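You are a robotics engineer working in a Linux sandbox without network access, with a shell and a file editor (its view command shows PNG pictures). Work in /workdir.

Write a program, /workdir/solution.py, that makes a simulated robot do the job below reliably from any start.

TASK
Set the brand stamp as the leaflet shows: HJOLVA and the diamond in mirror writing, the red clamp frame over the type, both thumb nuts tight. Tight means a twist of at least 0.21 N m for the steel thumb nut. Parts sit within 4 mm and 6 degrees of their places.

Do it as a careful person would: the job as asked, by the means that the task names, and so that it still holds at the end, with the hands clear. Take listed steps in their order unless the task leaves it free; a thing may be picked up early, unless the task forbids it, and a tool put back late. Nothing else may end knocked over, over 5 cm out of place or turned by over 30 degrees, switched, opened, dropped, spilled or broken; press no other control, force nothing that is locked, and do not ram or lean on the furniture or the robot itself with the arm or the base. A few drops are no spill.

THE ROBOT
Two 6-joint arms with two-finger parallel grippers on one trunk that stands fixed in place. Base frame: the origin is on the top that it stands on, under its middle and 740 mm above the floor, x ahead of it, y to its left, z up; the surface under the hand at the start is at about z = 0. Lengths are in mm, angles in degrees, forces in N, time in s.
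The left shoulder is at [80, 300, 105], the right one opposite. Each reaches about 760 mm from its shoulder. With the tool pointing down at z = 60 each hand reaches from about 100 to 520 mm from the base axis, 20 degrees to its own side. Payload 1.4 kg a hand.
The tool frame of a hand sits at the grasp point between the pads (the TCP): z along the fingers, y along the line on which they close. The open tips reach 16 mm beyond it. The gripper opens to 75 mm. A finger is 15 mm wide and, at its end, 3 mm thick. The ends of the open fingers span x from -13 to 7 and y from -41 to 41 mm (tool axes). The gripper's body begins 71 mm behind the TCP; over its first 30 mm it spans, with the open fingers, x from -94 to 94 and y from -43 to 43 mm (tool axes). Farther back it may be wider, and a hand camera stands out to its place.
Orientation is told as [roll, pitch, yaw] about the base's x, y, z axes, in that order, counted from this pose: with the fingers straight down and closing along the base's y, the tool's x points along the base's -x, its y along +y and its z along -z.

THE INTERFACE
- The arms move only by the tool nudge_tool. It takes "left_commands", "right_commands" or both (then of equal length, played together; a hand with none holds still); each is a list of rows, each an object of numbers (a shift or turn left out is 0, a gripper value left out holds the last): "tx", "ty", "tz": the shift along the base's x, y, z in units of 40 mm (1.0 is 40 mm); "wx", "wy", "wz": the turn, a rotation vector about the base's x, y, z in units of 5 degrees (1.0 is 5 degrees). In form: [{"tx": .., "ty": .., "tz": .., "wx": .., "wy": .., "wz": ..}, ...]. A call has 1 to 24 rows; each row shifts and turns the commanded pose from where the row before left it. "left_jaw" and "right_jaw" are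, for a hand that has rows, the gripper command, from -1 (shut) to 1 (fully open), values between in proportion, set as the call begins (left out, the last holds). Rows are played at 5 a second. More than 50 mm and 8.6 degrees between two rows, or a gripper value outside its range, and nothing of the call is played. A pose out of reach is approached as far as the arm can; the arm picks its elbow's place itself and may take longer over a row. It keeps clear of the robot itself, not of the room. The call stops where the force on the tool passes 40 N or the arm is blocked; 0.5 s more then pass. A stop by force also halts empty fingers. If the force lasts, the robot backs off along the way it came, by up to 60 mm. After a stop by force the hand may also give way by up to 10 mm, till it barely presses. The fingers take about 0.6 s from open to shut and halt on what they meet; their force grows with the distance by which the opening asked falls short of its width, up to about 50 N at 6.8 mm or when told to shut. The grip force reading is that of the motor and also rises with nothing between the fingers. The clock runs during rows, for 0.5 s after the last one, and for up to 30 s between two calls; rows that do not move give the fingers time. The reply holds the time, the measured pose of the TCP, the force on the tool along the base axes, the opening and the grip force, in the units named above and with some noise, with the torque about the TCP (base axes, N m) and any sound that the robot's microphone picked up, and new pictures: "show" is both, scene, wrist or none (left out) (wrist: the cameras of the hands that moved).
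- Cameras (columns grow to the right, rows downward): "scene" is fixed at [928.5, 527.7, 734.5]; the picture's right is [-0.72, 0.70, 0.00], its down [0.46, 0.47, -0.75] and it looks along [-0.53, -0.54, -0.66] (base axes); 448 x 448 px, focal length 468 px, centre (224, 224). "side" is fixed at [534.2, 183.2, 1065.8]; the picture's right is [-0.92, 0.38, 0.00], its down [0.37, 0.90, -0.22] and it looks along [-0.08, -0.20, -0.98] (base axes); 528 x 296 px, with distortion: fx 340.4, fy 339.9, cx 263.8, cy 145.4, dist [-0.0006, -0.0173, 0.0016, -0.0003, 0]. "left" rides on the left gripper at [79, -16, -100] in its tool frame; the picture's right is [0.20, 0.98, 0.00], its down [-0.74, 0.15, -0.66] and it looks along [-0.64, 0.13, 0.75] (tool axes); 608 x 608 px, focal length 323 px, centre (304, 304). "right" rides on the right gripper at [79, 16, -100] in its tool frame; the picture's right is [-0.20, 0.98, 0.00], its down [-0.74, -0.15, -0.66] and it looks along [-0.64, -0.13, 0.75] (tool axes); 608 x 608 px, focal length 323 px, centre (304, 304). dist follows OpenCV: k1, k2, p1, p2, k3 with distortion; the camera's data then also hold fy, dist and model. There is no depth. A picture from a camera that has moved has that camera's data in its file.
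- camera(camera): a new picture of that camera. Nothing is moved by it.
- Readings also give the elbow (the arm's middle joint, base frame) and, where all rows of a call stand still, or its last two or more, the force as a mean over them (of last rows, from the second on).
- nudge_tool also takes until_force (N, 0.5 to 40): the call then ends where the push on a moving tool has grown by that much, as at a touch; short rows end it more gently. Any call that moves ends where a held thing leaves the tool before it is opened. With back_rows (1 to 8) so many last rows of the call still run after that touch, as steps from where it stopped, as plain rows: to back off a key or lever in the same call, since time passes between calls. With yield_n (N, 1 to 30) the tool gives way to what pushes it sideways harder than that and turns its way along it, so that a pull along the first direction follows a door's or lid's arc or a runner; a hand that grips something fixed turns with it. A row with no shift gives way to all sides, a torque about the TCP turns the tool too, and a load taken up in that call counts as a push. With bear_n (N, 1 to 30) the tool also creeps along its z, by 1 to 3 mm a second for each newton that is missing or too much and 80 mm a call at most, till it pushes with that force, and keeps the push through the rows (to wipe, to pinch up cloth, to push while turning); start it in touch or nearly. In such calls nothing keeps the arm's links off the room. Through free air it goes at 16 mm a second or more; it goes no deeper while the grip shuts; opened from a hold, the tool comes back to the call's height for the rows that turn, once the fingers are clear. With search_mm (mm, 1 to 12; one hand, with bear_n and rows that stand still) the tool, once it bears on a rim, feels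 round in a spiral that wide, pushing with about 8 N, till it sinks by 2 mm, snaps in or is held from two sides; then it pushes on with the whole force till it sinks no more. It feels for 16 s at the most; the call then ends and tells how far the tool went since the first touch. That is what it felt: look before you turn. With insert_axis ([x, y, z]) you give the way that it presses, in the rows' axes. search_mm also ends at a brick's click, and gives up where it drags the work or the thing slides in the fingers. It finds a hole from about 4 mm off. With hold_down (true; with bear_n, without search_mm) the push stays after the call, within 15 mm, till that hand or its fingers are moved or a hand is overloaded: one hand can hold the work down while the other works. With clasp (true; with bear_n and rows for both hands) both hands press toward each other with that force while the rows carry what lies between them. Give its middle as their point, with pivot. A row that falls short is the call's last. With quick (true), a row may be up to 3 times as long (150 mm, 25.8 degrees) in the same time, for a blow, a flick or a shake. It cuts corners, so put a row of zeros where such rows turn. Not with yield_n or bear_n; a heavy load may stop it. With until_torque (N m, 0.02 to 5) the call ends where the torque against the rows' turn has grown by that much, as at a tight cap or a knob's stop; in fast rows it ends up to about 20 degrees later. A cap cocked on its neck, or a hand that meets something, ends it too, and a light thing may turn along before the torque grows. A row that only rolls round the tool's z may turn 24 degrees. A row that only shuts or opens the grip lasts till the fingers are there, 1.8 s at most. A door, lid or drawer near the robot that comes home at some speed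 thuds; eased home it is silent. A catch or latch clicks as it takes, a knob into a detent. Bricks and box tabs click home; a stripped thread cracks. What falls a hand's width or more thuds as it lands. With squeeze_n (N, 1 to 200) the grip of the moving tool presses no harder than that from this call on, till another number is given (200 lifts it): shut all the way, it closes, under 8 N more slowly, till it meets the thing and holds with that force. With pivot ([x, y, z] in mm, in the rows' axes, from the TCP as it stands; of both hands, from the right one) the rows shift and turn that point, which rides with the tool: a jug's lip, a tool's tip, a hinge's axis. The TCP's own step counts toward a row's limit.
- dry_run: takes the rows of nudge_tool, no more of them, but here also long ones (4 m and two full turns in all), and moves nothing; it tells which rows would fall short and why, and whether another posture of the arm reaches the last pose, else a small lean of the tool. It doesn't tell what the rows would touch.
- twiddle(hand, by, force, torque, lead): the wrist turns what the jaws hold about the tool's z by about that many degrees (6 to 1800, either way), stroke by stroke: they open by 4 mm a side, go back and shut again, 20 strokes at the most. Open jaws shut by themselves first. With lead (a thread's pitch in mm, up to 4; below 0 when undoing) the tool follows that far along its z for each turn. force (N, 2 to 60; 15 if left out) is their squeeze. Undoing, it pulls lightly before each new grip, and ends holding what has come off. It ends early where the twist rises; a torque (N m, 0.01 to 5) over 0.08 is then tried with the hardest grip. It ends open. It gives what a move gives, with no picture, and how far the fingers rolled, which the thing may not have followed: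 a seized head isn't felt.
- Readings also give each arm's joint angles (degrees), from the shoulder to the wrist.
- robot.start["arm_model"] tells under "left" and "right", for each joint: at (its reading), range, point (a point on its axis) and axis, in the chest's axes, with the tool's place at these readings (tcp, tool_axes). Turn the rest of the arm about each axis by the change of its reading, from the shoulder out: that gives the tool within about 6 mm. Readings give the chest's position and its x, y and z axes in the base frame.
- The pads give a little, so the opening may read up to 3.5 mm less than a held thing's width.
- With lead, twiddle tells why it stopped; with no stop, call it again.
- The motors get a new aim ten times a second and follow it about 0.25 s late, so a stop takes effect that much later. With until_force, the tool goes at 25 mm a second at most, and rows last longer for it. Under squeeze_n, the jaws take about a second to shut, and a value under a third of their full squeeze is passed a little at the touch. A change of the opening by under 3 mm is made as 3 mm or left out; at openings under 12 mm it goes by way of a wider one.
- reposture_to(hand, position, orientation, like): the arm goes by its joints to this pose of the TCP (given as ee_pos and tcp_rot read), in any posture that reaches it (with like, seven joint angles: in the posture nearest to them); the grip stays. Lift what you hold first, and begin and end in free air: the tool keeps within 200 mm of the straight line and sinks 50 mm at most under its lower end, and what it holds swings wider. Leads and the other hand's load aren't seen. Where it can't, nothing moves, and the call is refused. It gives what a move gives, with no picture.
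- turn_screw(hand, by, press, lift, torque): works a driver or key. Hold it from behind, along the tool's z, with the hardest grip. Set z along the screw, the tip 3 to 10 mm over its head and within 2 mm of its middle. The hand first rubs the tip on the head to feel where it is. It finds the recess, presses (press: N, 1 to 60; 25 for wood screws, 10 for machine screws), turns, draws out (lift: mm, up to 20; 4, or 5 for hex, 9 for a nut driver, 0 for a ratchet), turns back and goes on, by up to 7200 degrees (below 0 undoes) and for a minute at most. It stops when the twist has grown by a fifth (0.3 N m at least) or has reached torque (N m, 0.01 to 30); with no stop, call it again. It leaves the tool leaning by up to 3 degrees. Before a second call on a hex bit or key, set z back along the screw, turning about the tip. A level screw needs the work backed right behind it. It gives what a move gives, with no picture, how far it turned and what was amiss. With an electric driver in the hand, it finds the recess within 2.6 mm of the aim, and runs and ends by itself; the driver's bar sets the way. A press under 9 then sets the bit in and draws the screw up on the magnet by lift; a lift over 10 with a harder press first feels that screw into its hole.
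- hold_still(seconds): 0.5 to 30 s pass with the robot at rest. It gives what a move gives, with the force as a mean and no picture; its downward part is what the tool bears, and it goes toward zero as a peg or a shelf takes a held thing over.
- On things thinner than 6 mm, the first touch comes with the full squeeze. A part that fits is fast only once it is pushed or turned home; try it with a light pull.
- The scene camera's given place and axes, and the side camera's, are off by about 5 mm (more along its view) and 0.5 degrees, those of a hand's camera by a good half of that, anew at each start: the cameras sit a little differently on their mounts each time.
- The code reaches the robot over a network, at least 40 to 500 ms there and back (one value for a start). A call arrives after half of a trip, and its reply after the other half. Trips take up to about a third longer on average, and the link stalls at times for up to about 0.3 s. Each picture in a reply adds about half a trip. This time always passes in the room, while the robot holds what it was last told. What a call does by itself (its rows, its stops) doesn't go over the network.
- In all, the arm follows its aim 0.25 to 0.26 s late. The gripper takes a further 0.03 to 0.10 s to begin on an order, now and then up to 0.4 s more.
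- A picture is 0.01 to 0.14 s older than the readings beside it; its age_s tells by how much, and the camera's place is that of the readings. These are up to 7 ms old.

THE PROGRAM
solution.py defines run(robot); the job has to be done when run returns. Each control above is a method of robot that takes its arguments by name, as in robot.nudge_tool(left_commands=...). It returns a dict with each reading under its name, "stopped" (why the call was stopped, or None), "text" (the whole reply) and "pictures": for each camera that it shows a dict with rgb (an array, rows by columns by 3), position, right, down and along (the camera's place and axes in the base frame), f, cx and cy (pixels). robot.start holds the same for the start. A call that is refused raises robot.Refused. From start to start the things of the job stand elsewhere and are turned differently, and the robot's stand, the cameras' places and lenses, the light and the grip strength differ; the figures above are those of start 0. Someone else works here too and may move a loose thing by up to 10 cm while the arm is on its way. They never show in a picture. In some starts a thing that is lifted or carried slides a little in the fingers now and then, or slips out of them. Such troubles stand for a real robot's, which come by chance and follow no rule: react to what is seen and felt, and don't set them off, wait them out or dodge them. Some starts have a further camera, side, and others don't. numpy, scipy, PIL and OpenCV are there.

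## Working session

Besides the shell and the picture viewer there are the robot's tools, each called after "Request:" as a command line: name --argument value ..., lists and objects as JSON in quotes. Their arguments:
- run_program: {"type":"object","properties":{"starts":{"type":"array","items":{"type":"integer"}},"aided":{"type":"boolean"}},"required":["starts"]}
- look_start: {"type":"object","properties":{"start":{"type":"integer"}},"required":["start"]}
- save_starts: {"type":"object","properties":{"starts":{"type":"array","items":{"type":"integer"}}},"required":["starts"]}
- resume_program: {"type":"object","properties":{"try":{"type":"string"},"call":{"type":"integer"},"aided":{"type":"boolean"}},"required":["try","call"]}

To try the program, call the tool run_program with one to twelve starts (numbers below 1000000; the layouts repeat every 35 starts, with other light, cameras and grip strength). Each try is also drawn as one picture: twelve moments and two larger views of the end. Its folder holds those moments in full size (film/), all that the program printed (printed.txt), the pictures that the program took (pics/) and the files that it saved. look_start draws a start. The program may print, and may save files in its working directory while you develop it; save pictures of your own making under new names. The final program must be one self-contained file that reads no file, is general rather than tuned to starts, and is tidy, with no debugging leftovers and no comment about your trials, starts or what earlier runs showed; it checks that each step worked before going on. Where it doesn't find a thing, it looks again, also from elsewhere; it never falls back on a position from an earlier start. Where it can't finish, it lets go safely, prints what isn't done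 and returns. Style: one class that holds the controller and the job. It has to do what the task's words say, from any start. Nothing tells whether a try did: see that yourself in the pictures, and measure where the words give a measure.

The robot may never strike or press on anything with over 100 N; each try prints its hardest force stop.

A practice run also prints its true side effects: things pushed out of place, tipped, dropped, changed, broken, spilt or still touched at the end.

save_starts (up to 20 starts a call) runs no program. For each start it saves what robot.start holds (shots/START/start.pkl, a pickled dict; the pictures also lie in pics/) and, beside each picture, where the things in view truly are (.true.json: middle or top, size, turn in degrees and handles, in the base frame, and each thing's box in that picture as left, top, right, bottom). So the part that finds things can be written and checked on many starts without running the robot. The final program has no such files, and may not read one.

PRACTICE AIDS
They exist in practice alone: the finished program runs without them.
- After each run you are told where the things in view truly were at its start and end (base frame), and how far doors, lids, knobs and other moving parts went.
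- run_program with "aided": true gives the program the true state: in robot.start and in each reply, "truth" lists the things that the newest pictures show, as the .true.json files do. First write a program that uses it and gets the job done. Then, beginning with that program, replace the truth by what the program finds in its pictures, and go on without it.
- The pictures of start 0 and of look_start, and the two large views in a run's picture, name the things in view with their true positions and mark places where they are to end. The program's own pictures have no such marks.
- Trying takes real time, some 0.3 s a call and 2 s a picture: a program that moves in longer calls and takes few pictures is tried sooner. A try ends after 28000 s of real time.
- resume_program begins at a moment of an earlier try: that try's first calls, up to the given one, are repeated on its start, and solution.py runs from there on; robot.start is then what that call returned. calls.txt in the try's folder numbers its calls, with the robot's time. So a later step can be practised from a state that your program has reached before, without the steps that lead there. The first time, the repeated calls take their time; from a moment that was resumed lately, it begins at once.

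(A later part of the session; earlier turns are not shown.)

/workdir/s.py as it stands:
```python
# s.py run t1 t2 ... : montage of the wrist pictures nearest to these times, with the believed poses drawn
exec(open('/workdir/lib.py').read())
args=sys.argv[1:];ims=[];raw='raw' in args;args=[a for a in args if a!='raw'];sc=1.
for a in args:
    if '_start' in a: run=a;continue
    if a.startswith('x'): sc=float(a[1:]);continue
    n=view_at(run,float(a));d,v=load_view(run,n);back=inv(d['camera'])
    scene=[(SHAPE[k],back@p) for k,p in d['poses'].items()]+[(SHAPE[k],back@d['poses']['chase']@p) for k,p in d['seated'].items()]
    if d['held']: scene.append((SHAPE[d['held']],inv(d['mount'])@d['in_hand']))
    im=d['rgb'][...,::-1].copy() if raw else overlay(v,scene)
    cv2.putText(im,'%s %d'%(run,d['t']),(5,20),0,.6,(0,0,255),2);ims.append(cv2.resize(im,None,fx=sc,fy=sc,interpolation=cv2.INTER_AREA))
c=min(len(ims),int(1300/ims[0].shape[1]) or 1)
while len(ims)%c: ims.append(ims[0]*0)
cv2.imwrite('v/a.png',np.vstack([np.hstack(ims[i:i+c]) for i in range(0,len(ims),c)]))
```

```bash
cd /workdir; cat src/e_room.py; grep -n "DROP\|TROUBLE\|PLAN\|astray\|shut\|RELAY\|FIT\|SOUND" runs/024_start16/log.txt | head -120
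```

```text
# ---------------------------------------------------------------- keeping clear of things
POLE, POLE_RADIUS, POLE_FOOT = np.array([-10, 0]), 32, (56, 70)          # the trunk's mast and its foot
PLATE = np.array([36, 100, 40])                                          # half sizes of the plate under an arm
LEAFLET_HALF, LEAFLET_FRONT, LEAFLET_TOP, LEAFLET_LEAN = 211, 99, 265, 30

# Balls (x, y, z, radius) that fill the hand and the arm's links.
FINGER = np.array([(x, r, z, r) for z, r, xs in [
    (13.5, 2.5, (-4, 4.5)), (5, 3, (-12, -4, 4)), (-5, 4, (-21, -9, 3)), (-18, 6, (-33, -15, 2)),
    (-34, 9, (-48, -24, 0)), (-55, 14, (-80, -55, -28, -4))] for x in xs])
PALM = np.array([(x, y, -78, 18) for x in (-80, -44, -8) for y in (-29, 0, 29)] + [(-44, 0, z, 35) for z in (-108, -140, -172)]
                + [(15, -4, -118, 15), (48, -10, -118, 15), (87, -17, -110, 26)], float)
LINK_BALLS = {1: np.array([(0, 0, z, 48.) for z in (70, 135, 200)]),
              2: np.array([(0, 0, 0, 52.), (45, 0, 55, 42), (110, 0, 60, 42), (180, 0, 60, 42)]),
              3: np.array([(0, 0, 0, 45.), (30, 0, 45, 42), (74, 0, 58, 46)])}

Room = namedtuple("Room", "boxes leaflet balls floor")


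def placed(pose, balls):
    points = app(pose, balls[:, :3])
    return np.concatenate([points, np.broadcast_to(balls[:, 3:], points.shape[:-1] + (1,))], -1)


def hand_balls(side, opening):
    finger = FINGER + [0, opening / 2, 0, 0]
    return np.vstack([finger, finger * [1, -1, 1, 1], PALM * [1, SIDE[side], 1, 1]])


def part_balls(name):
    """Balls that fill a part, in its own frame."""
    middle, half = SHAPE[name].middle, SHAPE[name].half
    radius = min(half.min(), 8)
    counts = np.ceil((half - radius) / 9).astype(int) + 1
    points = grid(*[np.linspace(m - h + radius, m + h - radius, n) for m, h, n in zip(middle, half, counts)])
    return np.c_[points, np.full(len(points), radius)]


def arm_balls(side, q, calibration, hand):
    foot = foot_error(side, calibration)
    frames = [foot @ f for f in links(side, q + calibration[:6])]
    return np.concatenate([placed(frames[k], balls) for k, balls in LINK_BALLS.items()] + [placed(frames[-1] @ TOOL, hand)], -2)


def solids(name, pose, margin):
    """The boxes (world to box, half sizes) that a part fills."""
    if name == "chase":
        boxes = [(0, 0, RIM / 2, 142, 38, RIM / 2)] + [(x, 0, STUD_TOP / 2, 4, 4, STUD_TOP / 2) for x in (-STUD, STUD)]
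    elif name in WIDTH:
        boxes = [(0, 0, 4, WIDTH[name] / 2, FOOT, 4), (0, 0, 17.5, WIDTH[name] / 2, 13, 17.5)]
    else:
        boxes = [(*SHAPE[name].middle, *SHAPE[name].half)]
    return [(inv(pose @ shift(*box[:3])), np.array(box[3:]) + margin) for box in boxes]


def box_distance(points, half):
    over = np.abs(points) - half
    return norm(np.maximum(over, 0)) + np.minimum(over.max(-1), 0)


def leaflet_distance(leaflet, points):
    """The distance to the leaflet on its stand, or to the wall behind it."""
    x, y, z = np.moveaxis(app(inv(leaflet), points), -1, 0)
    lean = np.radians(LEAFLET_LEAN)
    face = z * np.sin(lean) - (y + LEAFLET_FRONT) * np.cos(lean)
    past = np.maximum(np.maximum(face, z - LEAFLET_TOP), y - LEAFLET_FRONT)
    beside = np.abs(x) - LEAFLET_HALF
    sheet = np.where((past > 0) & (beside > 0), np.hypot(past, beside), np.maximum(past, beside))
    return np.minimum(sheet, LEAFLET_FRONT + 10 - y)


def clearance(balls, room):
    """The least gap between each set of balls and the room, up to 40 mm."""
    points, radius = balls[..., :3], balls[..., 3]
    mast = norm(points[..., :2] - POLE)
    gap = np.minimum(mast - POLE_RADIUS, np.maximum(mast - POLE_FOOT[0], points[..., 2] - POLE_FOOT[1])) - 10
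    gap = np.minimum(gap, points[..., 2] - room.floor + 8 * (radius < 5))
    off = np.abs(points) - [0, 300, 0]
    off[..., 0] = points[..., 0] - 60
    foot = np.minimum(np.maximum(norm(off[..., :2]) - 52, points[..., 2] - 180), box_distance(off, PLATE) - 6)
    gap = np.where(radius < 40, np.minimum(gap, foot), gap)
    if room.leaflet is not None:
        gap = np.minimum(gap, leaflet_distance(room.leaflet, points) - 12)
    low = points[..., 2] - radius < 90
    for back, half in room.boxes:
        gap[low] = np.minimum(gap[low], box_distance(app(back, points[low]), half))
    if room.balls is not None:
        square = (points ** 2).sum(-1)[..., None] - 2 * points @ room.balls[:, :3].T + (room.balls[:, :3] ** 2).sum(1)
        gap = np.minimum(gap, (np.sqrt(np.maximum(square, 0)) - room.balls[:, 3]).min(-1) - 25)
    return np.minimum((gap - radius).min(-1), 40)


def own_clearance(side, q, hand):
    """The gap between a hand and the upper arm that carries it."""
    frames = links(side, q)
    x, y, z, radius = np.moveaxis(placed(inv(frames[1]) @ frames[-1] @ TOOL, hand), -1, 0)
    return (np.sqrt(x * x + y * y + np.minimum(z, 0) ** 2) - radius).min(-1) - 50


def path_clearance(side, a, b, calibration, hand, room):
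    count = int(np.abs((b - a) * [1, 1, 1, .6, .5, .4]).max() / 1.5) + 2
    return clearance(arm_balls(side, np.linspace(a, b, count), calibration, hand), room).min()


def route(side, start, goal, calibration, hand, room):
    """Joint waypoints of a clear way from start to goal, or None."""
    needed = min(12, clearance(arm_balls(side, np.array([start, goal]), calibration, hand), room).min() - 1.5)

    def clear(a, b):
        return path_clearance(side, a, b, calibration, hand, room) >= needed

    if clear(start, goal):
        return [goal]
    random = np.random.default_rng(0)
    mix = random.uniform(-.15, 1.15, (600, 6))
    mix[:, 1:4] = mix[:, 1:2]
    vias = start + mix * (goal - start) + random.normal(size=(600, 6)) * [22, 0, 0, 0, 6, 10] * random.integers(0, 2, (600, 1))
    tools = forward(side, vias)
    back = unit(tools[:, :2, 3] - [60, 300 * SIDE[side]]) * -random.uniform(-30, 170, (600, 1))
    vias = inverse(side, shift(*back.T, random.uniform(5, 110, 600)) @ tools @ turn(1, -random.uniform(0, 25, 600)))
    vias = vias[leeway(vias) > 3]
    vias = vias[clearance(arm_balls(side, vias, calibration, hand), room) > 15]
    leaving, arriving = [], []
    for via in vias[np.argsort(norm(vias - start) + norm(vias - goal))[:120]]:
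        leaves, arrives = clear(start, via), clear(via, goal)
        if leaves and arrives:
            return [via, goal]
        leaving, arriving = leaving + [via] * int(leaves), arriving + [via] * int(arrives)
    return next(([a, b, goal] for a in leaving[:12] for b in arriving[:12] if clear(a, b)), None)


# ---------------------------------------------------------------- ways to hold a part and to look at the table
HOVER = 62
LOOKOUT, PARKED = np.array([0, -27, 108, 53, 0, 0.]), np.array([0, -21, 110, 75, 0, 0.])
LEANS, SKEWS = (-40, -30, -20, -10, 0, 10, 20, 30, 38, 45, 50), (0, -13, 13, -25, 25)

Grip = namedtuple("Grip", "tool width skew cost")        # tables with one row for each way to hold a part


def grip_pose(name, around, lean, offset=0, lift=0):
    """The tool in a part's frame, its fingertips reaching down to just above the foot."""
    angle = np.radians(lean)
    height = (15 if name in WIDTH else 1.5) + lift + 5 * np.cos(angle) + 7 * np.abs(np.sin(angle))
    return turn(2, around) @ shift(offset, 0, height) @ DOWN @ turn(1, -np.asarray(lean)) @ shift(z=-11)


def grips_of(name, pose):
    """All ways to hold a part that lies so. Skewed and raised grips on a type serve where nothing else reaches."""
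    if name in WIDTH:
        around, lean, offset, skew, lift = np.vstack([grid((0, 90, 180, 270), LEANS, (-3, 0, 3), SKEWS, [0]),
                                                      grid((0, 90, 180, 270), LEANS, [0], [0], [7]),
                                                      grid((0, 90, 180, 270), (45, 50, 55), (0, -4, -8), SKEWS, [7])]).T
        width = np.where(around % 180 == 0, 26, WIDTH[name])
    elif name == "frame":
        around, lean, offset, skew, lift = grid((0, 180), LEANS[:-1], (0, -25, 25, -50, 50, -85, 85, -108, 108, -122, 122), [0], [0]).T
        width = np.full(len(lean), 54)
    else:
        around, lean, offset, skew, lift = grid(np.arange(0, 360, 20), LEANS[:-1], [0], [0], [0]).T
        width = np.full(len(lean), 28)
    cost = (lean / 22) ** 2 + np.abs(offset) / 10 + np.abs(skew) / 2 + 2 * lift
    if name not in WIDTH or pose[2, 2] > .95:
        return Grip(grip_pose(name, around, lean, offset, lift), width, skew, cost)
    up = (pose @ turn(2, around))[:, 2, :3]
    level = turn(2, around) @ shift(z=WAIST) @ turn(1, np.degrees(np.arctan2(up[:, 0], up[:, 2]))) @ shift(z=-WAIST)
    cost = np.where(skew == 0, cost + (up[:, 1] / .2) ** 4, np.inf)
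    return Grip(level @ grip_pose(name, 0, lean, offset, lift), width, skew, cost)


def lean_of(tool):
    return np.degrees(np.arctan2(-tool[..., 2, 0], -tool[..., 2, 2]))


def righting_cost(tools):
    """For each way to hold a type: how far from upright it still is when the hand leans as far as it can."""
    lean = lean_of(tools)
    tilt = np.abs(lean - np.clip(lean, -36, 44))
    return np.where(tilt < 22, (tilt / 9) ** 2, 15 + 15 * (tilt > 110))


def ways_down(name, in_hand):
    """Ways to set a held part down, as (cost, its pose when let go, its pose at rest). It drops onto the nearest face."""
    tool = inv(in_hand)
    lean = lean_of(tool)
    if name not in WIDTH or -40 < lean < 50:
        return [(0, np.eye(4), np.eye(4))]
    axis = int(abs(tool[1, 1]) > .7)
    sense, flat, ways = np.sign(tool[axis, 1]), (BACK_TILT, 90)[axis], []
    for quarters, rest in ((0, 0), (1, flat), (1, -flat), (2, 180)):
        wanted = lean_of(turn(axis, sense * rest) @ tool)
        for tilt in {wanted - np.clip(wanted, *limits) for limits in ((-36, 44), (-28, 34))}:
            if abs(tilt) < 23:
                poses = lying(name, turn(axis, sense * np.array([rest + tilt, rest])))
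                ways.append((15 * quarters + (tilt / 9) ** 2, *poses))
    return ways


def above(tool, height=HOVER):
    """The pose from which the fingers come down on a grip."""
    way = [0, 0, 1] - .7 * tool[..., :3, 2] * [1, 1, 0]
    return pose_of(tool[..., :3, :3], tool[..., :3, 3] + height * way)


def overhang(name, tool):
    """How far the fingers stand out over a type's side toward its neighbour."""
    x, _, z, radius = np.moveaxis(placed(tool, FINGER), -1, 0)
    return np.maximum(np.where(z - radius < FACE, radius - x, 0).max(-1) - WIDTH[name] / 2, 0)


def viewpoints(side):
    swing, radius, height, pitch, roll = grid(np.arange(-45, 106, 15), np.arange(160, 530, 72), (145, 215),
                                              (-25, -10, 10, 28, 45), np.arange(-105, 106, 35)).T
    q = inverse(side, planar(60, 300 * SIDE[side], -SIDE[side] * swing) @ shift(radius, 0, height) @ turn(1, -pitch) @ turn(2, roll) @ DOWN)
    return q[leeway(q) > 4]


def sight(cameras, points, free):
    """From 0 to 1, how well each camera shows a thing at each point."""
    seen = app(inv(cameras), points)
    distance = norm(seen)
    steep = (cameras[..., 2, 3, None] - points[:, 2]) / distance
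    return inside(free, project(seen)) * (seen[..., 2] > 60) * ramp(steep, .45, .65) * ramp(-distance, -560, -280)


def well_inside(free):
    """From 0 to 1, how far each pixel lies from the rim of what the camera sees."""
    return ramp(cv2.distanceTransform(np.pad(np.uint8(free), 1), cv2.DIST_L2, 3)[1:-1, 1:-1], 15, 70)


55:  59 PLAN diamond 4.4 right [  3.8  -0.   32.4  31.3  -0.  177.3] 0.0 50.0 True
64:  80   shut 25.4
65:  84 FIT diamond
66:  86 DROP diamond [439.8 -69.8  89.4]
67:  91 TROUBLE dropped on purpose
73:  98   astray diamond [ 466.7  -85.9    7.4  118.    17.  -117.5] tilt 90 q 1.00 n 55
74:  98 PLAN diamond 6.4 right [-10.3   0.   28.8 -69.1   0.  166.2] 0.0 50.0 False
77: 105   astray diamond [ 466.6  -86.8    8.4  117.8   18.3 -118.5] tilt 90 q 0.98 n 56
80: 111   astray diamond [ 466.5  -86.8    8.5  118.1   18.1 -118.1] tilt 90 q 1.00 n 53
82: 117   shut 25.4
83: 121 RELAY diamond [ 283.1 -125.4    2.6  -17.9   10.3  119. ] -28
98: 147 PLAN diamond 5.0 left [  3.8  -0.   32.4  31.3  -0.  177.3] 0.0 50.0 True
109: 177   shut 25.4
110: 180 FIT diamond
127: 213 PLAN A 10.7 right [ -3.8   0.   32.4   0.  -20.    0. ] 0.0 50.0 True
136: 246   shut 25.7
137: 249 FIT A
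138: 251 DROP A [432.8  -8.1  90.3]
139: 256 TROUBLE dropped on purpose
151: 272   astray A [ 464.1  -60.    15.9 -104.1   27.6   81. ] tilt 95 q 0.90 n 40
152: 272 PLAN A 24.2 right [ -10.     0.    20.1 -133.1    0.   121.2] 0.0 50.0 False
163: 292   astray A [456.1 -38.6  15.9  95.5 -31.3 -27.7] tilt 99 q 0.98 n 46
164: 292 TROUBLE the A was not seen under the hand
166: 296 PLAN A 10.8 right [  0.   10.9  24.1 -42.2  42.2  82.7] 0.0 53.0 False
169: 304   astray A [456.4 -36.8  17.3  94.9 -31.8 -27.6] tilt 99 q 0.99 n 96
172: 311   astray A [456.8 -36.8  17.8  95.2 -32.  -27.5] tilt 99 q 0.97 n 76
174: 321   shut 28.9
175: 324 RELAY A [ 214.4 -146.7    5.3   16.4    9.4   59.5] -36
188: 352 PLAN A 5.8 left [  5.5  -0.   32.4  46.6  -0.  173.9] 0.0 50.0 True
198: 379   shut 25.7
199: 382 FIT A
215: 421 PLAN V 9.4 left [ -1.9   0.   32.    0.  -10.    0. ] 0.0 50.0 False
225: 443   shut 25.7
226: 446 RELAY V [340. 240.   0.   0.   0.  90.] 10
227: 449 DROP V [311.5 281.7  94.6]
228: 454 TROUBLE dropped on purpose
269: 519   astray V [284.8 270.8  10.5 -79.9  60.8  79.9] tilt 90 q 0.97 n 60
270: 519 PLAN V 6.5 left [-11.3   0.   26.6   0.  -59.5   0. ] 0.0 50.0 False
275: 526   astray V [285.6 270.3  13.5 -79.8  61.5  80.6] tilt 90 q 1.00 n 48
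278: 535   astray V [285.5 270.7  13.6 -78.3  62.3  82.2] tilt 89 q 0.98 n 58
280: 540   shut 25.7
281: 544 RELAY V [370.  245.6   3.5  12.2  12.2 -89.4] 44
292: 576 PLAN V 4.8 left [  6.8  -0.   32.4  31.3  -0.  177.3] 0.0 50.0 True
304: 599   shut 25.7
305: 602 FIT V
321: 644 PLAN L 10.5 left [ -3.8   0.   32.4   0.  -20.    0. ] 0.0 50.0 False
328: 667   shut 25.7
329: 671 RELAY L [460.   0.   0.   0.   0.   0.] 20
330: 673 DROP L [461.3  74.2  94.9]
331: 678 TROUBLE dropped on purpose
340: 687   astray L [444.2  78.9   8.1 -35.2 -85.7 -34.3] tilt 91 q 0.98 n 58
341: 687 PLAN L 17.7 left [11.   0.  24.6  0.  52.7  0. ] 0.0 33.0 False
344: 694   astray L [443.5  79.    9.6 -34.5 -85.3 -34.5] tilt 90 q 1.00 n 79
347: 703   astray L [443.5  78.9  10.2 -34.3 -85.1 -34.5] tilt 90 q 1.00 n 73
349: 711   shut 25.7
350: 714 RELAY L [460.  126.1   3.1  13.1 -13.1  89.3] -36
359: 742 PLAN L 5.2 left [  6.8  -0.   32.4  31.3  -0.  177.3] 0.0 50.0 True
368: 769   shut 25.7
369: 773 FIT L
385: 809 PLAN O 25.7 left [ -6.8   0.   32.4 -31.3   0.  177.3] 25.0 60.0 False
393: 829   shut 25.7
394: 832 RELAY O [340. 240.   0.   0.   0.  60.] -20
395: 834 DROP O [157.4 245.3 100.4]
396: 839 TROUBLE dropped on purpose
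402: 846   astray O [183.4 207.3  13.6 -90.3  52.1  90.6] tilt 90 q 0.98 n 53
403: 846 PLAN O 22.5 right [ -10.3    0.    10.3   -0.  -134.6   -0. ] 0.0 50.0 False
406: 861   astray O [181.5 208.4  14.5 -90.1  52.8  90.5] tilt 90 q 1.00 n 71
409: 865   astray O [181.8 208.1  14.8 -90.   53.   90.2] tilt 90 q 0.99 n 74
411: 872   shut 32.9
412: 872 TROUBLE the fingers did not get hold of the O
424: 890   astray O [184.7 210.   11.7 -89.6  52.9  90.3] tilt 90 q 1.00 n 54
425: 890 PLAN O 24.5 left [ -11.4    0.    15.6 -155.6    0.    90.6] 0.0 50.0 False
429: 904   astray O [182.3 207.7  14.2 -88.9  52.   90. ] tilt 89 q 1.00 n 48
431: 906 PLAN O 27.2 right [ -10.4    0.    13.4   -0.  -133.9   -0. ] 0.0 50.0 False
434: 922   astray O [181.  208.3  13.9 -89.3  53.6  89.3] tilt 90 q 1.00 n 74
437: 927   astray O [181.8 207.6  14.6 -89.3  53.9  89.3] tilt 90 q 0.99 n 77
439: 936   shut 32.4
440: 936 TROUBLE the fingers did not get hold of the O
466: 985   astray O [181.2 205.5  12.3 -89.2  53.7  90.5] tilt 90 q 0.97 n 63
467: 985 PLAN O 32.4 right [ -10.3    0.    13.3   -0.  -134.6   -0. ] 0.0 50.0 False
470:1001   astray O [181.3 208.5  14.  -89.4  53.6  89.3] tilt 90 q 1.00 n 73
473:1007   astray O [181.7 207.7  14.7 -89.5  53.8  89.2] tilt 90 q 1.00 n 78
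475:1014   shut 32.4
476:1014 TROUBLE the fingers did not get hold of the O
495:1048   astray O [183.7 207.5  13.  -90.2  53.7  89.3] tilt 91 q 1.00 n 39
496:1048 PLAN O 25.1 left [ -11.3    0.    18.4 -156.3    0.    89.3] 0.0 50.0 False
499:1056   astray O [182.5 207.7  15.8 -90.5  52.8  88.6] tilt 91 q 1.00 n 53
501:1058 PLAN O 37.0 right [ -10.2    0.    13.1   -0.  -135.6   -0. ] 0.0 50.0 False
504:1074   astray O [181.6 208.4  13.8 -89.4  53.6  89.2] tilt 90 q 1.00 n 73
507:1078   astray O [181.5 208.1  14.4 -89.3  53.7  89.4] tilt 90 q 0.99 n 77
509:1085   shut 32.4
510:1085 TROUBLE the fingers did not get hold of the O
527:1119   astray O [183.4 207.5  13.  -89.5  53.4  89.5] tilt 90 q 1.00 n 38
528:1119 PLAN O 25.2 left [ -11.4    0.    18.5 -155.8    0.    90.1] 0.0 50.0 False
532:1128   astray O [182.4 208.2  14.7 -89.9  52.8  88.6] tilt 90 q 1.00 n 52
534:1134   astray O [182.5 208.   13.5 -89.1  54.3  89.9] tilt 90 q 1.00 n 60
536:1137 PLAN O 42.5 right [ -10.3    0.    10.2   -0.  -134.9   -0. ] 0.0 50.0 False
539:1152   astray O [181.3 209.1  13.8 -89.2  53.7  89.3] tilt 90 q 1.00 n 71
542:1157   astray O [181.1 207.8  14.5 -89.4  53.9  89. ] tilt 90 q 1.00 n 75
544:1167   shut 33.2
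545:1167 TROUBLE the fingers did not get hold of the O
557:1186   astray O [182.4 210.   11.3 -88.2  54.4  88.8] tilt 90 q 1.00 n 54
558:1186 PLAN O 24.2 left [ -11.4    0.    15.6 -155.7    0.    90.4] 0.0 50.0 False
562:1201   astray O [180.7 207.3  15.2 -87.7  53.1  87.9] tilt 89 q 1.00 n 47
564:1203 PLAN O 46.8 right [ -10.4    0.    13.4   -0.  -134.1   -0. ] 0.0 50.0 False
567:1218   astray O [179.7 208.1  13.7 -87.9  54.8  87.7] tilt 90 q 1.00 n 74
570:1226   astray O [179.8 207.6  14.2 -87.9  55.   87.6] tilt 90 q 1.00 n 80
572:1232   shut 32.4
573:1232 TROUBLE the fingers did not get hold of the O
591:1267   astray O [181.5 206.4  13.3 -88.5  54.7  88.2] tilt 90 q 1.00 n 38
592:1267 PLAN O 25.1 left [ -11.4    0.    18.5 -156.     0.    89.8] 0.0 50.0 False
596:1276   astray O [180.8 207.1  15.2 -88.4  54.1  87.4] tilt 90 q 1.00 n 52
598:1278 PLAN O 51.8 right [ -10.2    0.    13.2   -0.  -135.1   -0. ] 0.0 50.0 False
601:1293   astray O [180.  208.2  13.6 -88.1  54.8  88.2] tilt 90 q 1.00 n 73
604:1300   astray O [180.5 207.2  14.3 -87.9  55.2  87.8] tilt 90 q 1.00 n 80
606:1307   shut 32.7
607:1307 TROUBLE the fingers did not get hold of the O
630:1350   astray O [181.1 207.1  12.9 -87.5  54.6  89.3] tilt 89 q 0.96 n 68
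631:1350 PLAN O 25.1 left [ -11.4    0.    18.7 -155.2    0.    91.1] 0.0 50.0 False
634:1356   astray O [180.7 207.5  14.6 -87.7  53.8  88.4] tilt 89 q 1.00 n 52
```

```bash
cd /workdir; export OMP_NUM_THREADS=1 OPENBLAS_NUM_THREADS=1; rm -f v/a.png; python3 s.py 024_start16 865 890 927 ; grep -n "DROP\|TROUBLE\|PLAN\|astray\|shut\|RELAY\|FIT\|SOUND" runs/024_start30/log.txt | grep -v "astray" | head -150
```

```text
71: 142 PLAN diamond 11.2 right [-10.8   0.   31.3   0.  -45.    0. ] 0.0 50.0 True
82: 165   shut 25.4
83: 168 FIT diamond
84: 170 DROP diamond [268.5  45.8 107.1]
85: 175 TROUBLE dropped on purpose
112: 196 PLAN diamond 20.6 right [ -10.9    0.    23.1 -114.8    0.   138.7] 0.0 39.0 False
126: 212   shut 33.2
127: 212 TROUBLE the fingers did not get hold of the diamond
160: 249 PLAN diamond 17.2 right [-10.7   0.   28.  -76.9   0.  162.7] 0.0 33.0 False
204: 287 TROUBLE the diamond was not seen under the hand
206: 290 PLAN diamond 10.2 left [-10.9   0.   24.8 -78.6   0.  161.9] 0.0 50.0 False
222: 318   shut 25.4
223: 321 RELAY diamond [ 252.9    4.9    2.4   16.5    9.5 -119.1] -36
236: 344 PLAN diamond 13.9 right [  7.8  -0.   31.3  68.9  -0.  166.3] 0.0 50.0 True
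246: 365   shut 25.4
247: 369 FIT diamond
262: 398 PLAN A 14.3 right [  6.8  -0.   31.9  58.6  -0.  170.2] 0.0 50.0 True
273: 415   shut 25.6
274: 418 FIT A
275: 420 DROP A [307.2  10.   91.4]
276: 425 TROUBLE dropped on purpose
285: 432 PLAN A 6.9 left [-10.3   0.   28.7 -69.5   0.  166. ] 0.0 50.0 False
296: 458   shut 25.6
297: 461 RELAY A [ 311.7  -27.     2.4    9.9    5.7 -119.7] -36
309: 489 PLAN A 18.1 right [  9.8  -0.   31.9  58.6  -0.  170.2] 0.0 50.0 True
318: 514   shut 25.6
319: 517 FIT A
335: 557 PLAN V 19.9 left [ -6.8   0.   31.9   0.  -38.    0. ] 0.0 50.0 False
343: 585   shut 25.6
344: 589 RELAY V [310. -30.   0.  -0.  -0. -90.] 38
345: 590 DROP V [568.2 146.8  92.5]
346: 595 TROUBLE dropped on purpose
357: 608 PLAN V 22.8 left [ -11.     0.    11.3   -0.  -127.6   -0. ] 0.0 50.0 False
365: 627   shut 33.4
366: 627 TROUBLE the fingers did not get hold of the V
380: 650 PLAN V 26.3 left [ -10.9    0.    11.2   -0.  -127.9   -0. ] 0.0 50.0 False
388: 671   shut 33.2
389: 671 TROUBLE the fingers did not get hold of the V
395: 681 PLAN V 31.0 left [ -10.6    0.    10.9   -0.  -129.6   -0. ] 0.0 50.0 False
403: 702   shut 32.8
404: 702 TROUBLE the fingers did not get hold of the V
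410: 712 PLAN V 36.4 left [ -11.     0.    11.4   -0.  -127.3   -0. ] 0.0 50.0 False
418: 732   shut 33.4
419: 732 TROUBLE the fingers did not get hold of the V
425: 742 PLAN V 40.4 left [ -10.7    0.    13.9   -0.  -129.9   -0. ] 0.0 50.0 False
433: 760   shut 32.3
434: 760 TROUBLE the fingers did not get hold of the V
443: 780 PLAN V 45.8 left [ -10.9    0.    11.2   -0.  -128.2   -0. ] 0.0 50.0 False
451: 808   shut 33.4
452: 808 TROUBLE the fingers did not get hold of the V
458: 818 PLAN V 50.5 left [ -10.8    0.    14.1   -0.  -128.9   -0. ] 0.0 50.0 False
466: 836   shut 32.1
467: 836 TROUBLE the fingers did not get hold of the V
473: 847 PLAN V 54.9 left [ -10.7    0.    13.9   -0.  -129.9   -0. ] 0.0 50.0 False
481: 869   shut 32.1
482: 869 TROUBLE the fingers did not get hold of the V
494: 886 PLAN V 60.2 left [ -11.     0.    14.3   -0.  -127.5   -0. ] 0.0 50.0 False
502: 911 TROUBLE the fingers did not get down beside the V
504: 916 PLAN V 65.1 left [ -10.8    0.    14.1   -0.  -128.9   -0. ] 0.0 50.0 False
512: 936   shut 32.3
513: 936 TROUBLE the fingers did not get hold of the V
525: 952 PLAN V 69.9 left [ -11.     0.    14.3   -0.  -127.4   -0. ] 0.0 50.0 False
533: 978   shut 32.3
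534: 978 TROUBLE the fingers did not get hold of the V
540: 988 PLAN V 74.7 left [ -10.7    0.    13.9   -0.  -129.6   -0. ] 0.0 50.0 False
548:1011   shut 32.3
549:1011 TROUBLE the fingers did not get hold of the V
555:1022 PLAN V 79.8 left [ -10.7    0.    14.    -0.  -129.4   -0. ] 0.0 50.0 False
563:1043   shut 32.1
564:1043 TROUBLE the fingers did not get hold of the V
578:1064 PLAN V 84.8 left [ -11.     0.    14.3   -0.  -127.6   -0. ] 0.0 50.0 False
586:1090   shut 25.6
587:1093 RELAY V [239.5 -41.8  12.9  46.7  80.9 -46.7] 38
595:1117 PLAN V 7.0 right [-11.3   0.   26.5   0.  -59.8   0. ] 0.0 50.0 False
605:1138   shut 25.6
606:1141 RELAY V [ 358.2 -100.5   12.9 -108.1   29.   112.3] -28
618:1169 PLAN V 6.9 left [-10.5   0.   28.5 -70.9   0.  165.4] 0.0 50.0 False
626:1199   shut 25.6
627:1202 RELAY V [ 311.9  -26.7    2.3   10.9    6.3 -119.6] -36
639:1229 PLAN V 11.7 right [  6.8  -0.   31.9  58.6  -0.  170.2] 0.0 50.0 True
648:1252   shut 25.6
649:1256 FIT V
665:1297 PLAN L 11.3 right [  0.    1.9  32.   -7.9  -7.9 -89.8] 0.0 46.0 False
676:1318   shut 21.6
677:1321 RELAY L [ 310.  -30.    0.   -0.   -0. -150.] 10
678:1324 DROP L [245.4  10.1  93.5]
679:1328 TROUBLE dropped on purpose
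686:1336 PLAN L 7.2 right [  8.5  -0.   32.4  46.6  -0.  173.9] 0.0 50.0 True
698:1353   shut 25.6
699:1356 FIT L
714:1392 PLAN O 11.6 left [  3.8  -0.   32.4  31.3  -0.  177.3] 0.0 50.0 False
722:1414   shut 25.6
723:1417 RELAY O [310. -30.   0.   0.   0.  90.] 20
724:1420 DROP O [486.3 201.3  91.2]
725:1424 TROUBLE dropped on purpose
742:1444 PLAN O 16.1 left [ -10.9    0.    23.  -114.9    0.   138.6] 0.0 50.0 False
752:1461   shut 33.4
753:1461 TROUBLE the fingers did not get hold of the O
760:1472 PLAN O 21.0 left [ -11.     0.    23.  -115.3    0.   138.2] 0.0 50.0 False
770:1488   shut 33.4
771:1488 TROUBLE the fingers did not get hold of the O
778:1498 PLAN O 26.0 left [ -11.     0.    23.  -115.3    0.   138.3] 0.0 50.0 False
788:1513   shut 33.4
789:1513 TROUBLE the fingers did not get hold of the O
796:1524 PLAN O 31.0 left [ -11.     0.    22.9 -115.6    0.   138. ] 0.0 50.0 False
806:1540   shut 33.4
807:1540 TROUBLE the fingers did not get hold of the O
814:1550 PLAN O 36.0 left [ -11.     0.    23.  -115.4    0.   138.1] 0.0 50.0 False
824:1565   shut 33.4
825:1565 TROUBLE the fingers did not get hold of the O
832:1576 PLAN O 41.0 left [ -11.     0.    23.  -115.4    0.   138.2] 0.0 50.0 False
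842:1594   shut 33.4
843:1594 TROUBLE the fingers did not get hold of the O
850:1604 PLAN O 21.8 left [-17.8   0.   28.  -77.9   0.  162.3] 0.0 50.0 False
857:1611 PLAN O 22.1 left [-17.9   0.   27.7 -79.2   0.  161.6] 0.0 50.0 False
869:1629   shut 25.6
870:1632 RELAY O [ 312.9  -24.9    3.9   17.     9.8 -119.1] -36
881:1658 PLAN O 5.3 right [  5.5  -0.   32.4  46.6  -0.  173.9] 0.0 50.0 True
892:1680   shut 25.6
893:1683 FIT O
909:1724 PLAN J 9.0 right [  6.8  -0.   32.4  31.3  -0.  177.3] 0.0 50.0 True
915:1741   shut 25.6
916:1744 FIT J
917:1747 DROP J [301.3  14.3 103.6]
918:1752 TROUBLE dropped on purpose
926:1758 PLAN J 10.9 left [  0.   11.3  27.2 -41.7  41.7  82.8] 0.0 44.0 False
937:1782   shut 19.5
938:1785 RELAY J [135.5  63.1   5.1  15.8  -9.1 -59.5] -36
947:1807 PLAN J 9.3 right [  8.4  -0.   30.6  76.1  -0.  163.1] 0.0 50.0 True
953:1828   shut 25.6
954:1831 FIT J
958:1837 TROUBLE the chase has been moved
960:1840 FIT J
976:1911 TROUBLE the J does not go down
978:1915 FIT J
994:1986 TROUBLE the J does not go down
996:1990 FIT J
1017:2049 TROUBLE the J does not sit right
```

View /workdir/v/a.png

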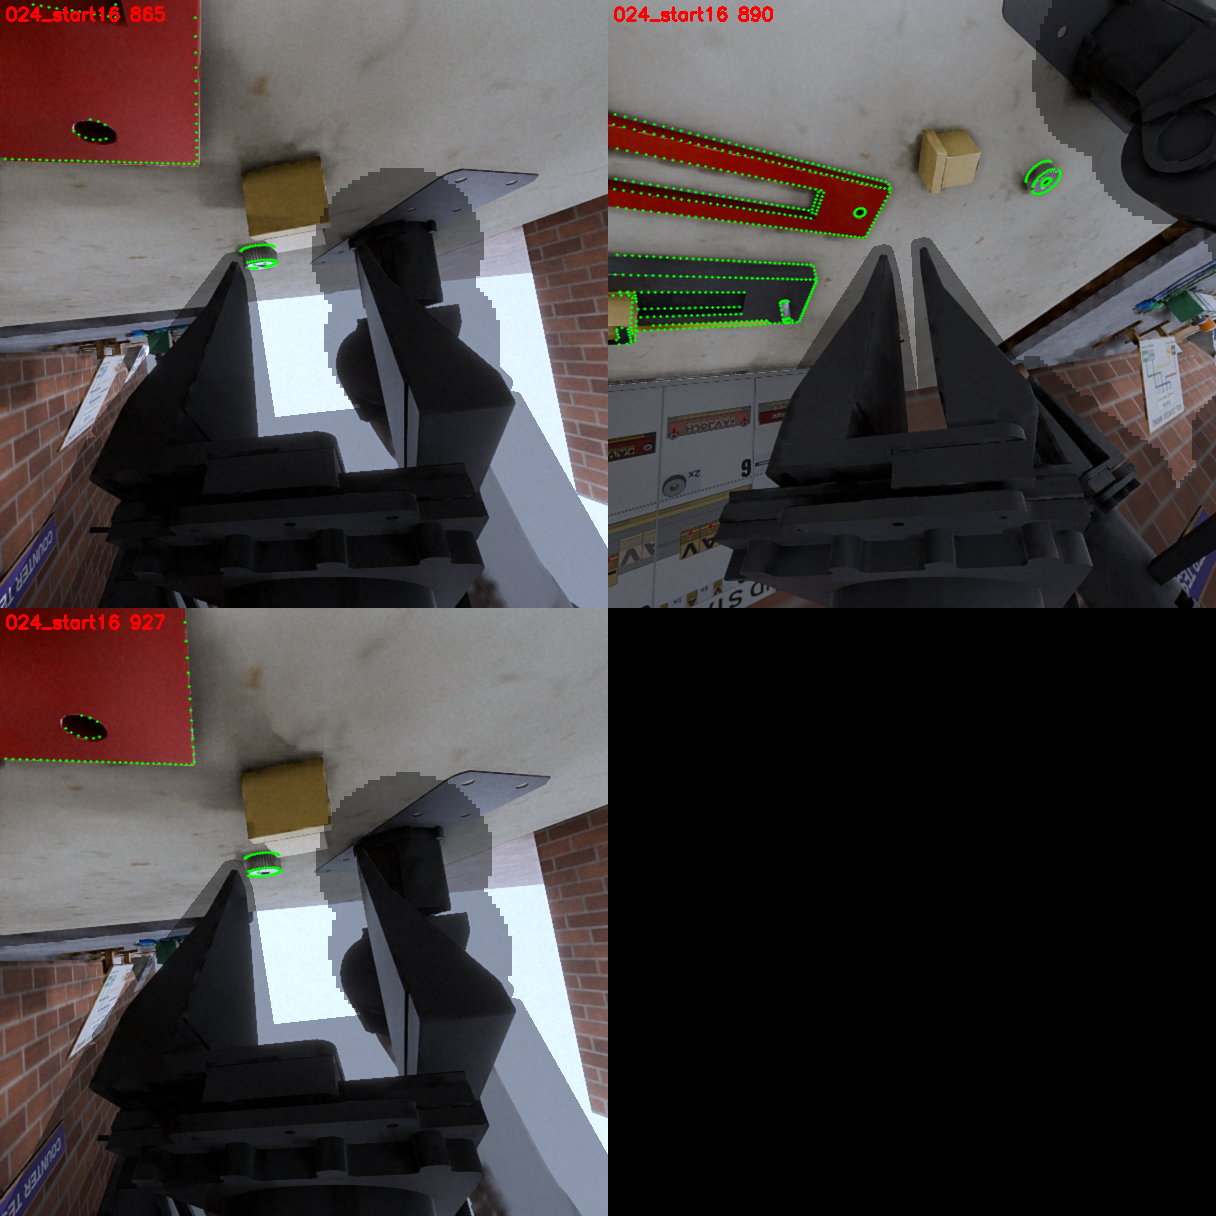

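```bash
cd /workdir; export OMP_NUM_THREADS=1 OPENBLAS_NUM_THREADS=1; sed -n 893,1030p runs/024_start30/log.txt | cut -c1-150; rm -f v/a.png; python3 s.py x0.8 024_start30 1686 1837 1846 2030 
```

```text
1683 FIT O
1688 look right
1688   in hand [ 0.1 -0.4  0.3 -0.4  0.9  0.1] q 0.98 n 59
1688   no frame q 0.71 n 90 [0.1 0.8]
1688   saw chase q 0.97 n 163 s 13 
1688   chase [-0.4 -1.2  0.4] 0.04 169
1706   hover [33.2  3.2 23.4  5.9 -0.2  0.1] x 32.4
1710   wall [35.4 -1.  11.3  5.4 -0.6 -0.1]
1714   down [35.7 -1.   8.6 -0.3 -0.8 -0.1]
1718   packed [21.8 -0.9 10.  -0.3  0.2 -0.3] x 23.7
1724 look right
1724   saw chase q 0.95 n 190 s 12 
1724   saw frame q 0.77 n 83 s 42 
1724   chase [-0.8 -0.3  0.4] 0.14 189
1724   seat O [-0.8  0.1 -1.3 -0.5  0.3 -0.1] q 0.96 n 73 ray 1.5
1724 CHECKPOINT 923 J
1724 PLAN J 9.0 right [  6.8  -0.   32.4  31.3  -0.  177.3] 0.0 50.0 True
1733 look right
1733   saw J q 1.00 n 78 s 12 
1736 look right
1736   saw J q 0.96 n 84 s 13 
1739   pre [-0.   0.2 -0.2  0.1 -0.1  0.4]
1741   shut 25.6
1744 FIT J
1747 DROP J [301.3  14.3 103.6]
1752 TROUBLE dropped on purpose
1752 CHECKPOINT 936 J
1758 look right
1758   no nut 1 q 0.63 n 52 [1. 1.]
1758   saw chase q 0.97 n 240 s 6 
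1758   saw frame q 0.98 n 105 s 61 
1758   blob [255.1 -27.8  21. ] 0.95
1758   astray J [268.5 -19.6  14.6  78.7 -70.  -60. ] tilt 98 q 1.00 n 42
1758 PLAN J 10.9 left [  0.   11.3  27.2 -41.7  41.7  82.8] 0.0 44.0 False
1772 look left
1772   saw chase q 1.00 n 53 s 2 
1772   saw frame q 0.93 n 86 s 22 
1772   blob [245.4 -26.1  21. ] 0.92
1772   astray J [271.3 -21.2  17.   79.4 -69.6 -60.2] tilt 99 q 0.99 n 70
1777 look left
1777   no chase q 0.80 n 25 [0.4 0.8]
1777   no frame q 0.89 n 18 [1.  0.8]
1777   astray J [271.1 -20.9  17.9  80.  -69.8 -60.1] tilt 99 q 0.98 n 90
1780   pre [ 0.1  1.1 -0.6  0.1  0.2  0.3]
1782   shut 19.5
1785 RELAY J [135.5  63.1   5.1  15.8  -9.1 -59.5] -36
1792 look left
1792   in hand [-0.4 -1.2 -0.4 -2.5  0.9  0.6] q 1.00 n 49
1792   no frame q 1.00 n 10 [0.1 1. ]
1807 look left
1807   no frame q 1.00 n 35 [0.4 1. ]
1807   saw J q 0.96 n 55 s 6 
1807   saw chase q 0.98 n 122 s 3 
1807 CHECKPOINT 965 J
1807 PLAN J 9.3 right [  8.4  -0.   30.6  76.1  -0.  163.1] 0.0 50.0 True
1820 look right
1820   saw J q 0.96 n 57 s 10 
1823 look right
1823   saw J q 0.93 n 43 s 10 
1826   pre [-0.4 -0.3 -0.8  0.2  0.2 -0. ]
1828   shut 25.6
1831 FIT J
1837 look right
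1837   in hand [ 4.  -1.2  1.4 -0.7 -2.3  2.2] q 0.86 n 35
1837   saw chase q 0.91 n 188 s 267 [ 483.4   44.9   -0.8    2.8   -5.2 -124.5]
1837 TROUBLE the chase has been moved
1837 CHECKPOINT 979 J
1840 FIT J
1843 look right
1843   in hand [ 0.3 -0.2 -0.   0.  -0.   1.7] q 0.90 n 42
1843   saw chase q 0.83 n 285 s 105 [ 490.2   54.4    1.     0.    -0.  -124.7]
1843   saw chase q 0.80 n 229 s 318 [ 485.5   47.2   -0.7    3.3   -5.7 -124.4]
1843   chase [ 0.2 -0.4  0.8] -0.06 270
1850   hover [53.4  3.1 26.9  6.2  0.2  0.1] x 53.4
1856   wall [53.7 -2.4 13.6  6.  -0.  -0.3]
1860   down [54.4 -2.6 13.5  0.4 -0.1  0.7]
1866   down [53.4 -4.1 13.9  0.4 -0.1  1. ]
1873   down [53.4 -2.6 14.4  0.6  0.9  0.7]
1880   down [45.6 -3.  14.3  0.4  1.2  1. ]
1888   down [50.  -2.6 13.8  0.6  1.7  0.7]
1897   down [49.9 -3.1 13.8  0.2  0.2  0.7]
1905   down [50.8 -7.1 17.5 -0.2  1.3  1.1]
1911   down [54.9 -3.3 14.5  0.4  0.5  0. ]
1911 TROUBLE the J does not go down
1911 CHECKPOINT 1007 J
1915 FIT J
1918 look right
1918   in hand [-4.5  1.5 -0.6  0.2  1.6 -0.3] q 0.96 n 28
1918   saw chase q 0.86 n 273 s 96 [ 489.7   54.     0.9   -0.2    0.2 -124.8]
1918   saw chase q 0.87 n 210 s 318 [ 485.6   47.    -1.5    3.8   -6.6 -124.4]
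1918   chase [ 0.  -0.2  0.5] -0.15 250
1925   hover [53.6  3.1 26.1  6.   0.2 -0. ] x 53.6
1930   wall [55.  -0.9 13.7  6.1 -0.3 -0.4]
1934   down [55.2 -1.1 13.6  0.4 -0.1  0.4]
1940   down [54.8 -1.4 13.9  0.4 -0.1  0.5]
1947   down [54.4 -1.8 14.5  0.6  0.9  0.5]
1955   down [47.1 -0.4 14.3  0.3  1.3  0.8]
1963   down [53.4 -0.2 14.2  0.7  1.6  0.5]
1972   down [52.8 -0.9 13.6  0.1 -0.   0.5]
1979   down [53.6 -6.5 17.6 -0.1  1.2  0.9]
1986   down [57.3  0.5 15.3  0.4  0.5 -0.4]
1986 TROUBLE the J does not go down
1986 CHECKPOINT 1034 J
1990 FIT J
1993 look right
1993   in hand [ 0.2  0.3 -0.3  0.  -2.3 -0.4] q 0.97 n 38
1993   saw chase q 0.86 n 231 s 108 [ 475.2   33.     0.4    0.5   -1.1 -124.7]
1993   saw chase q 0.87 n 219 s 230 [ 484.2   45.    -1.2    3.9   -6.6 -124.5]
1993   chase [-0.4 -0.7  0.6] -0.10 264
2000   hover [53.1 -4.  26.3 -6.1  0.4  0.1] x 53.4
2005   wall [54.2 -0.3 13.3 -6.3 -0.3  0.3]
2009   down [52.8 -0.3 14.1  0.   0.6  0.6]
2016   down [53.3  0.2 14.3  0.2  0.7  0.6]
2023   down [53.2  0.2 14.2  0.3  0.9  0.6]
2030   down [50.4  0.6 10.7 -0.1  0.3  0.8]
2033   packed [48.9 -0.5 11.3  0.   0.1  0.8] x 47.7
2039 look right
2039   saw chase q 0.87 n 177 s 112 [ 474.9   33.9   -0.4    0.8   -1.6 -124.5]
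2039   no J q 0.69 n 64 [1.  0.8]
2044 look right
2044   saw chase q 0.88 n 215 s 107 [ 469.2   22.5    0.1    3.5   -7.2 -124.3]
2049 look right
2049   saw chase q 0.82 n 159 s 51 
2049   saw frame q 1.00 n 87 s 91 [373.4 161.9   0.7   0.2   0.5  64.1]
2049 TROUBLE the J does not sit right
2049 CHECKPOINT 1066 J
2057 look right
2057   no chase q 0.61 n 210 [0.8 0.6]
2057   saw frame q 1.00 n 138 s 4 
2057   blob [544.1 128.2  21. ] 0.82
2064 look right
2064   no chase q 0.68 n 183 [0.6 0.6]
2064   saw frame q 1.00 n 97 s 3 
2064   blob [542.9 123.8  21. ] 0.94
2064   no J q 0.74 n 19 [0.8 0.8]
2064   blob [510.9 154.6  21. ] 0.83
2076 look left
2076   no chase q 0.60 n 286 [0.8 0.6]
```

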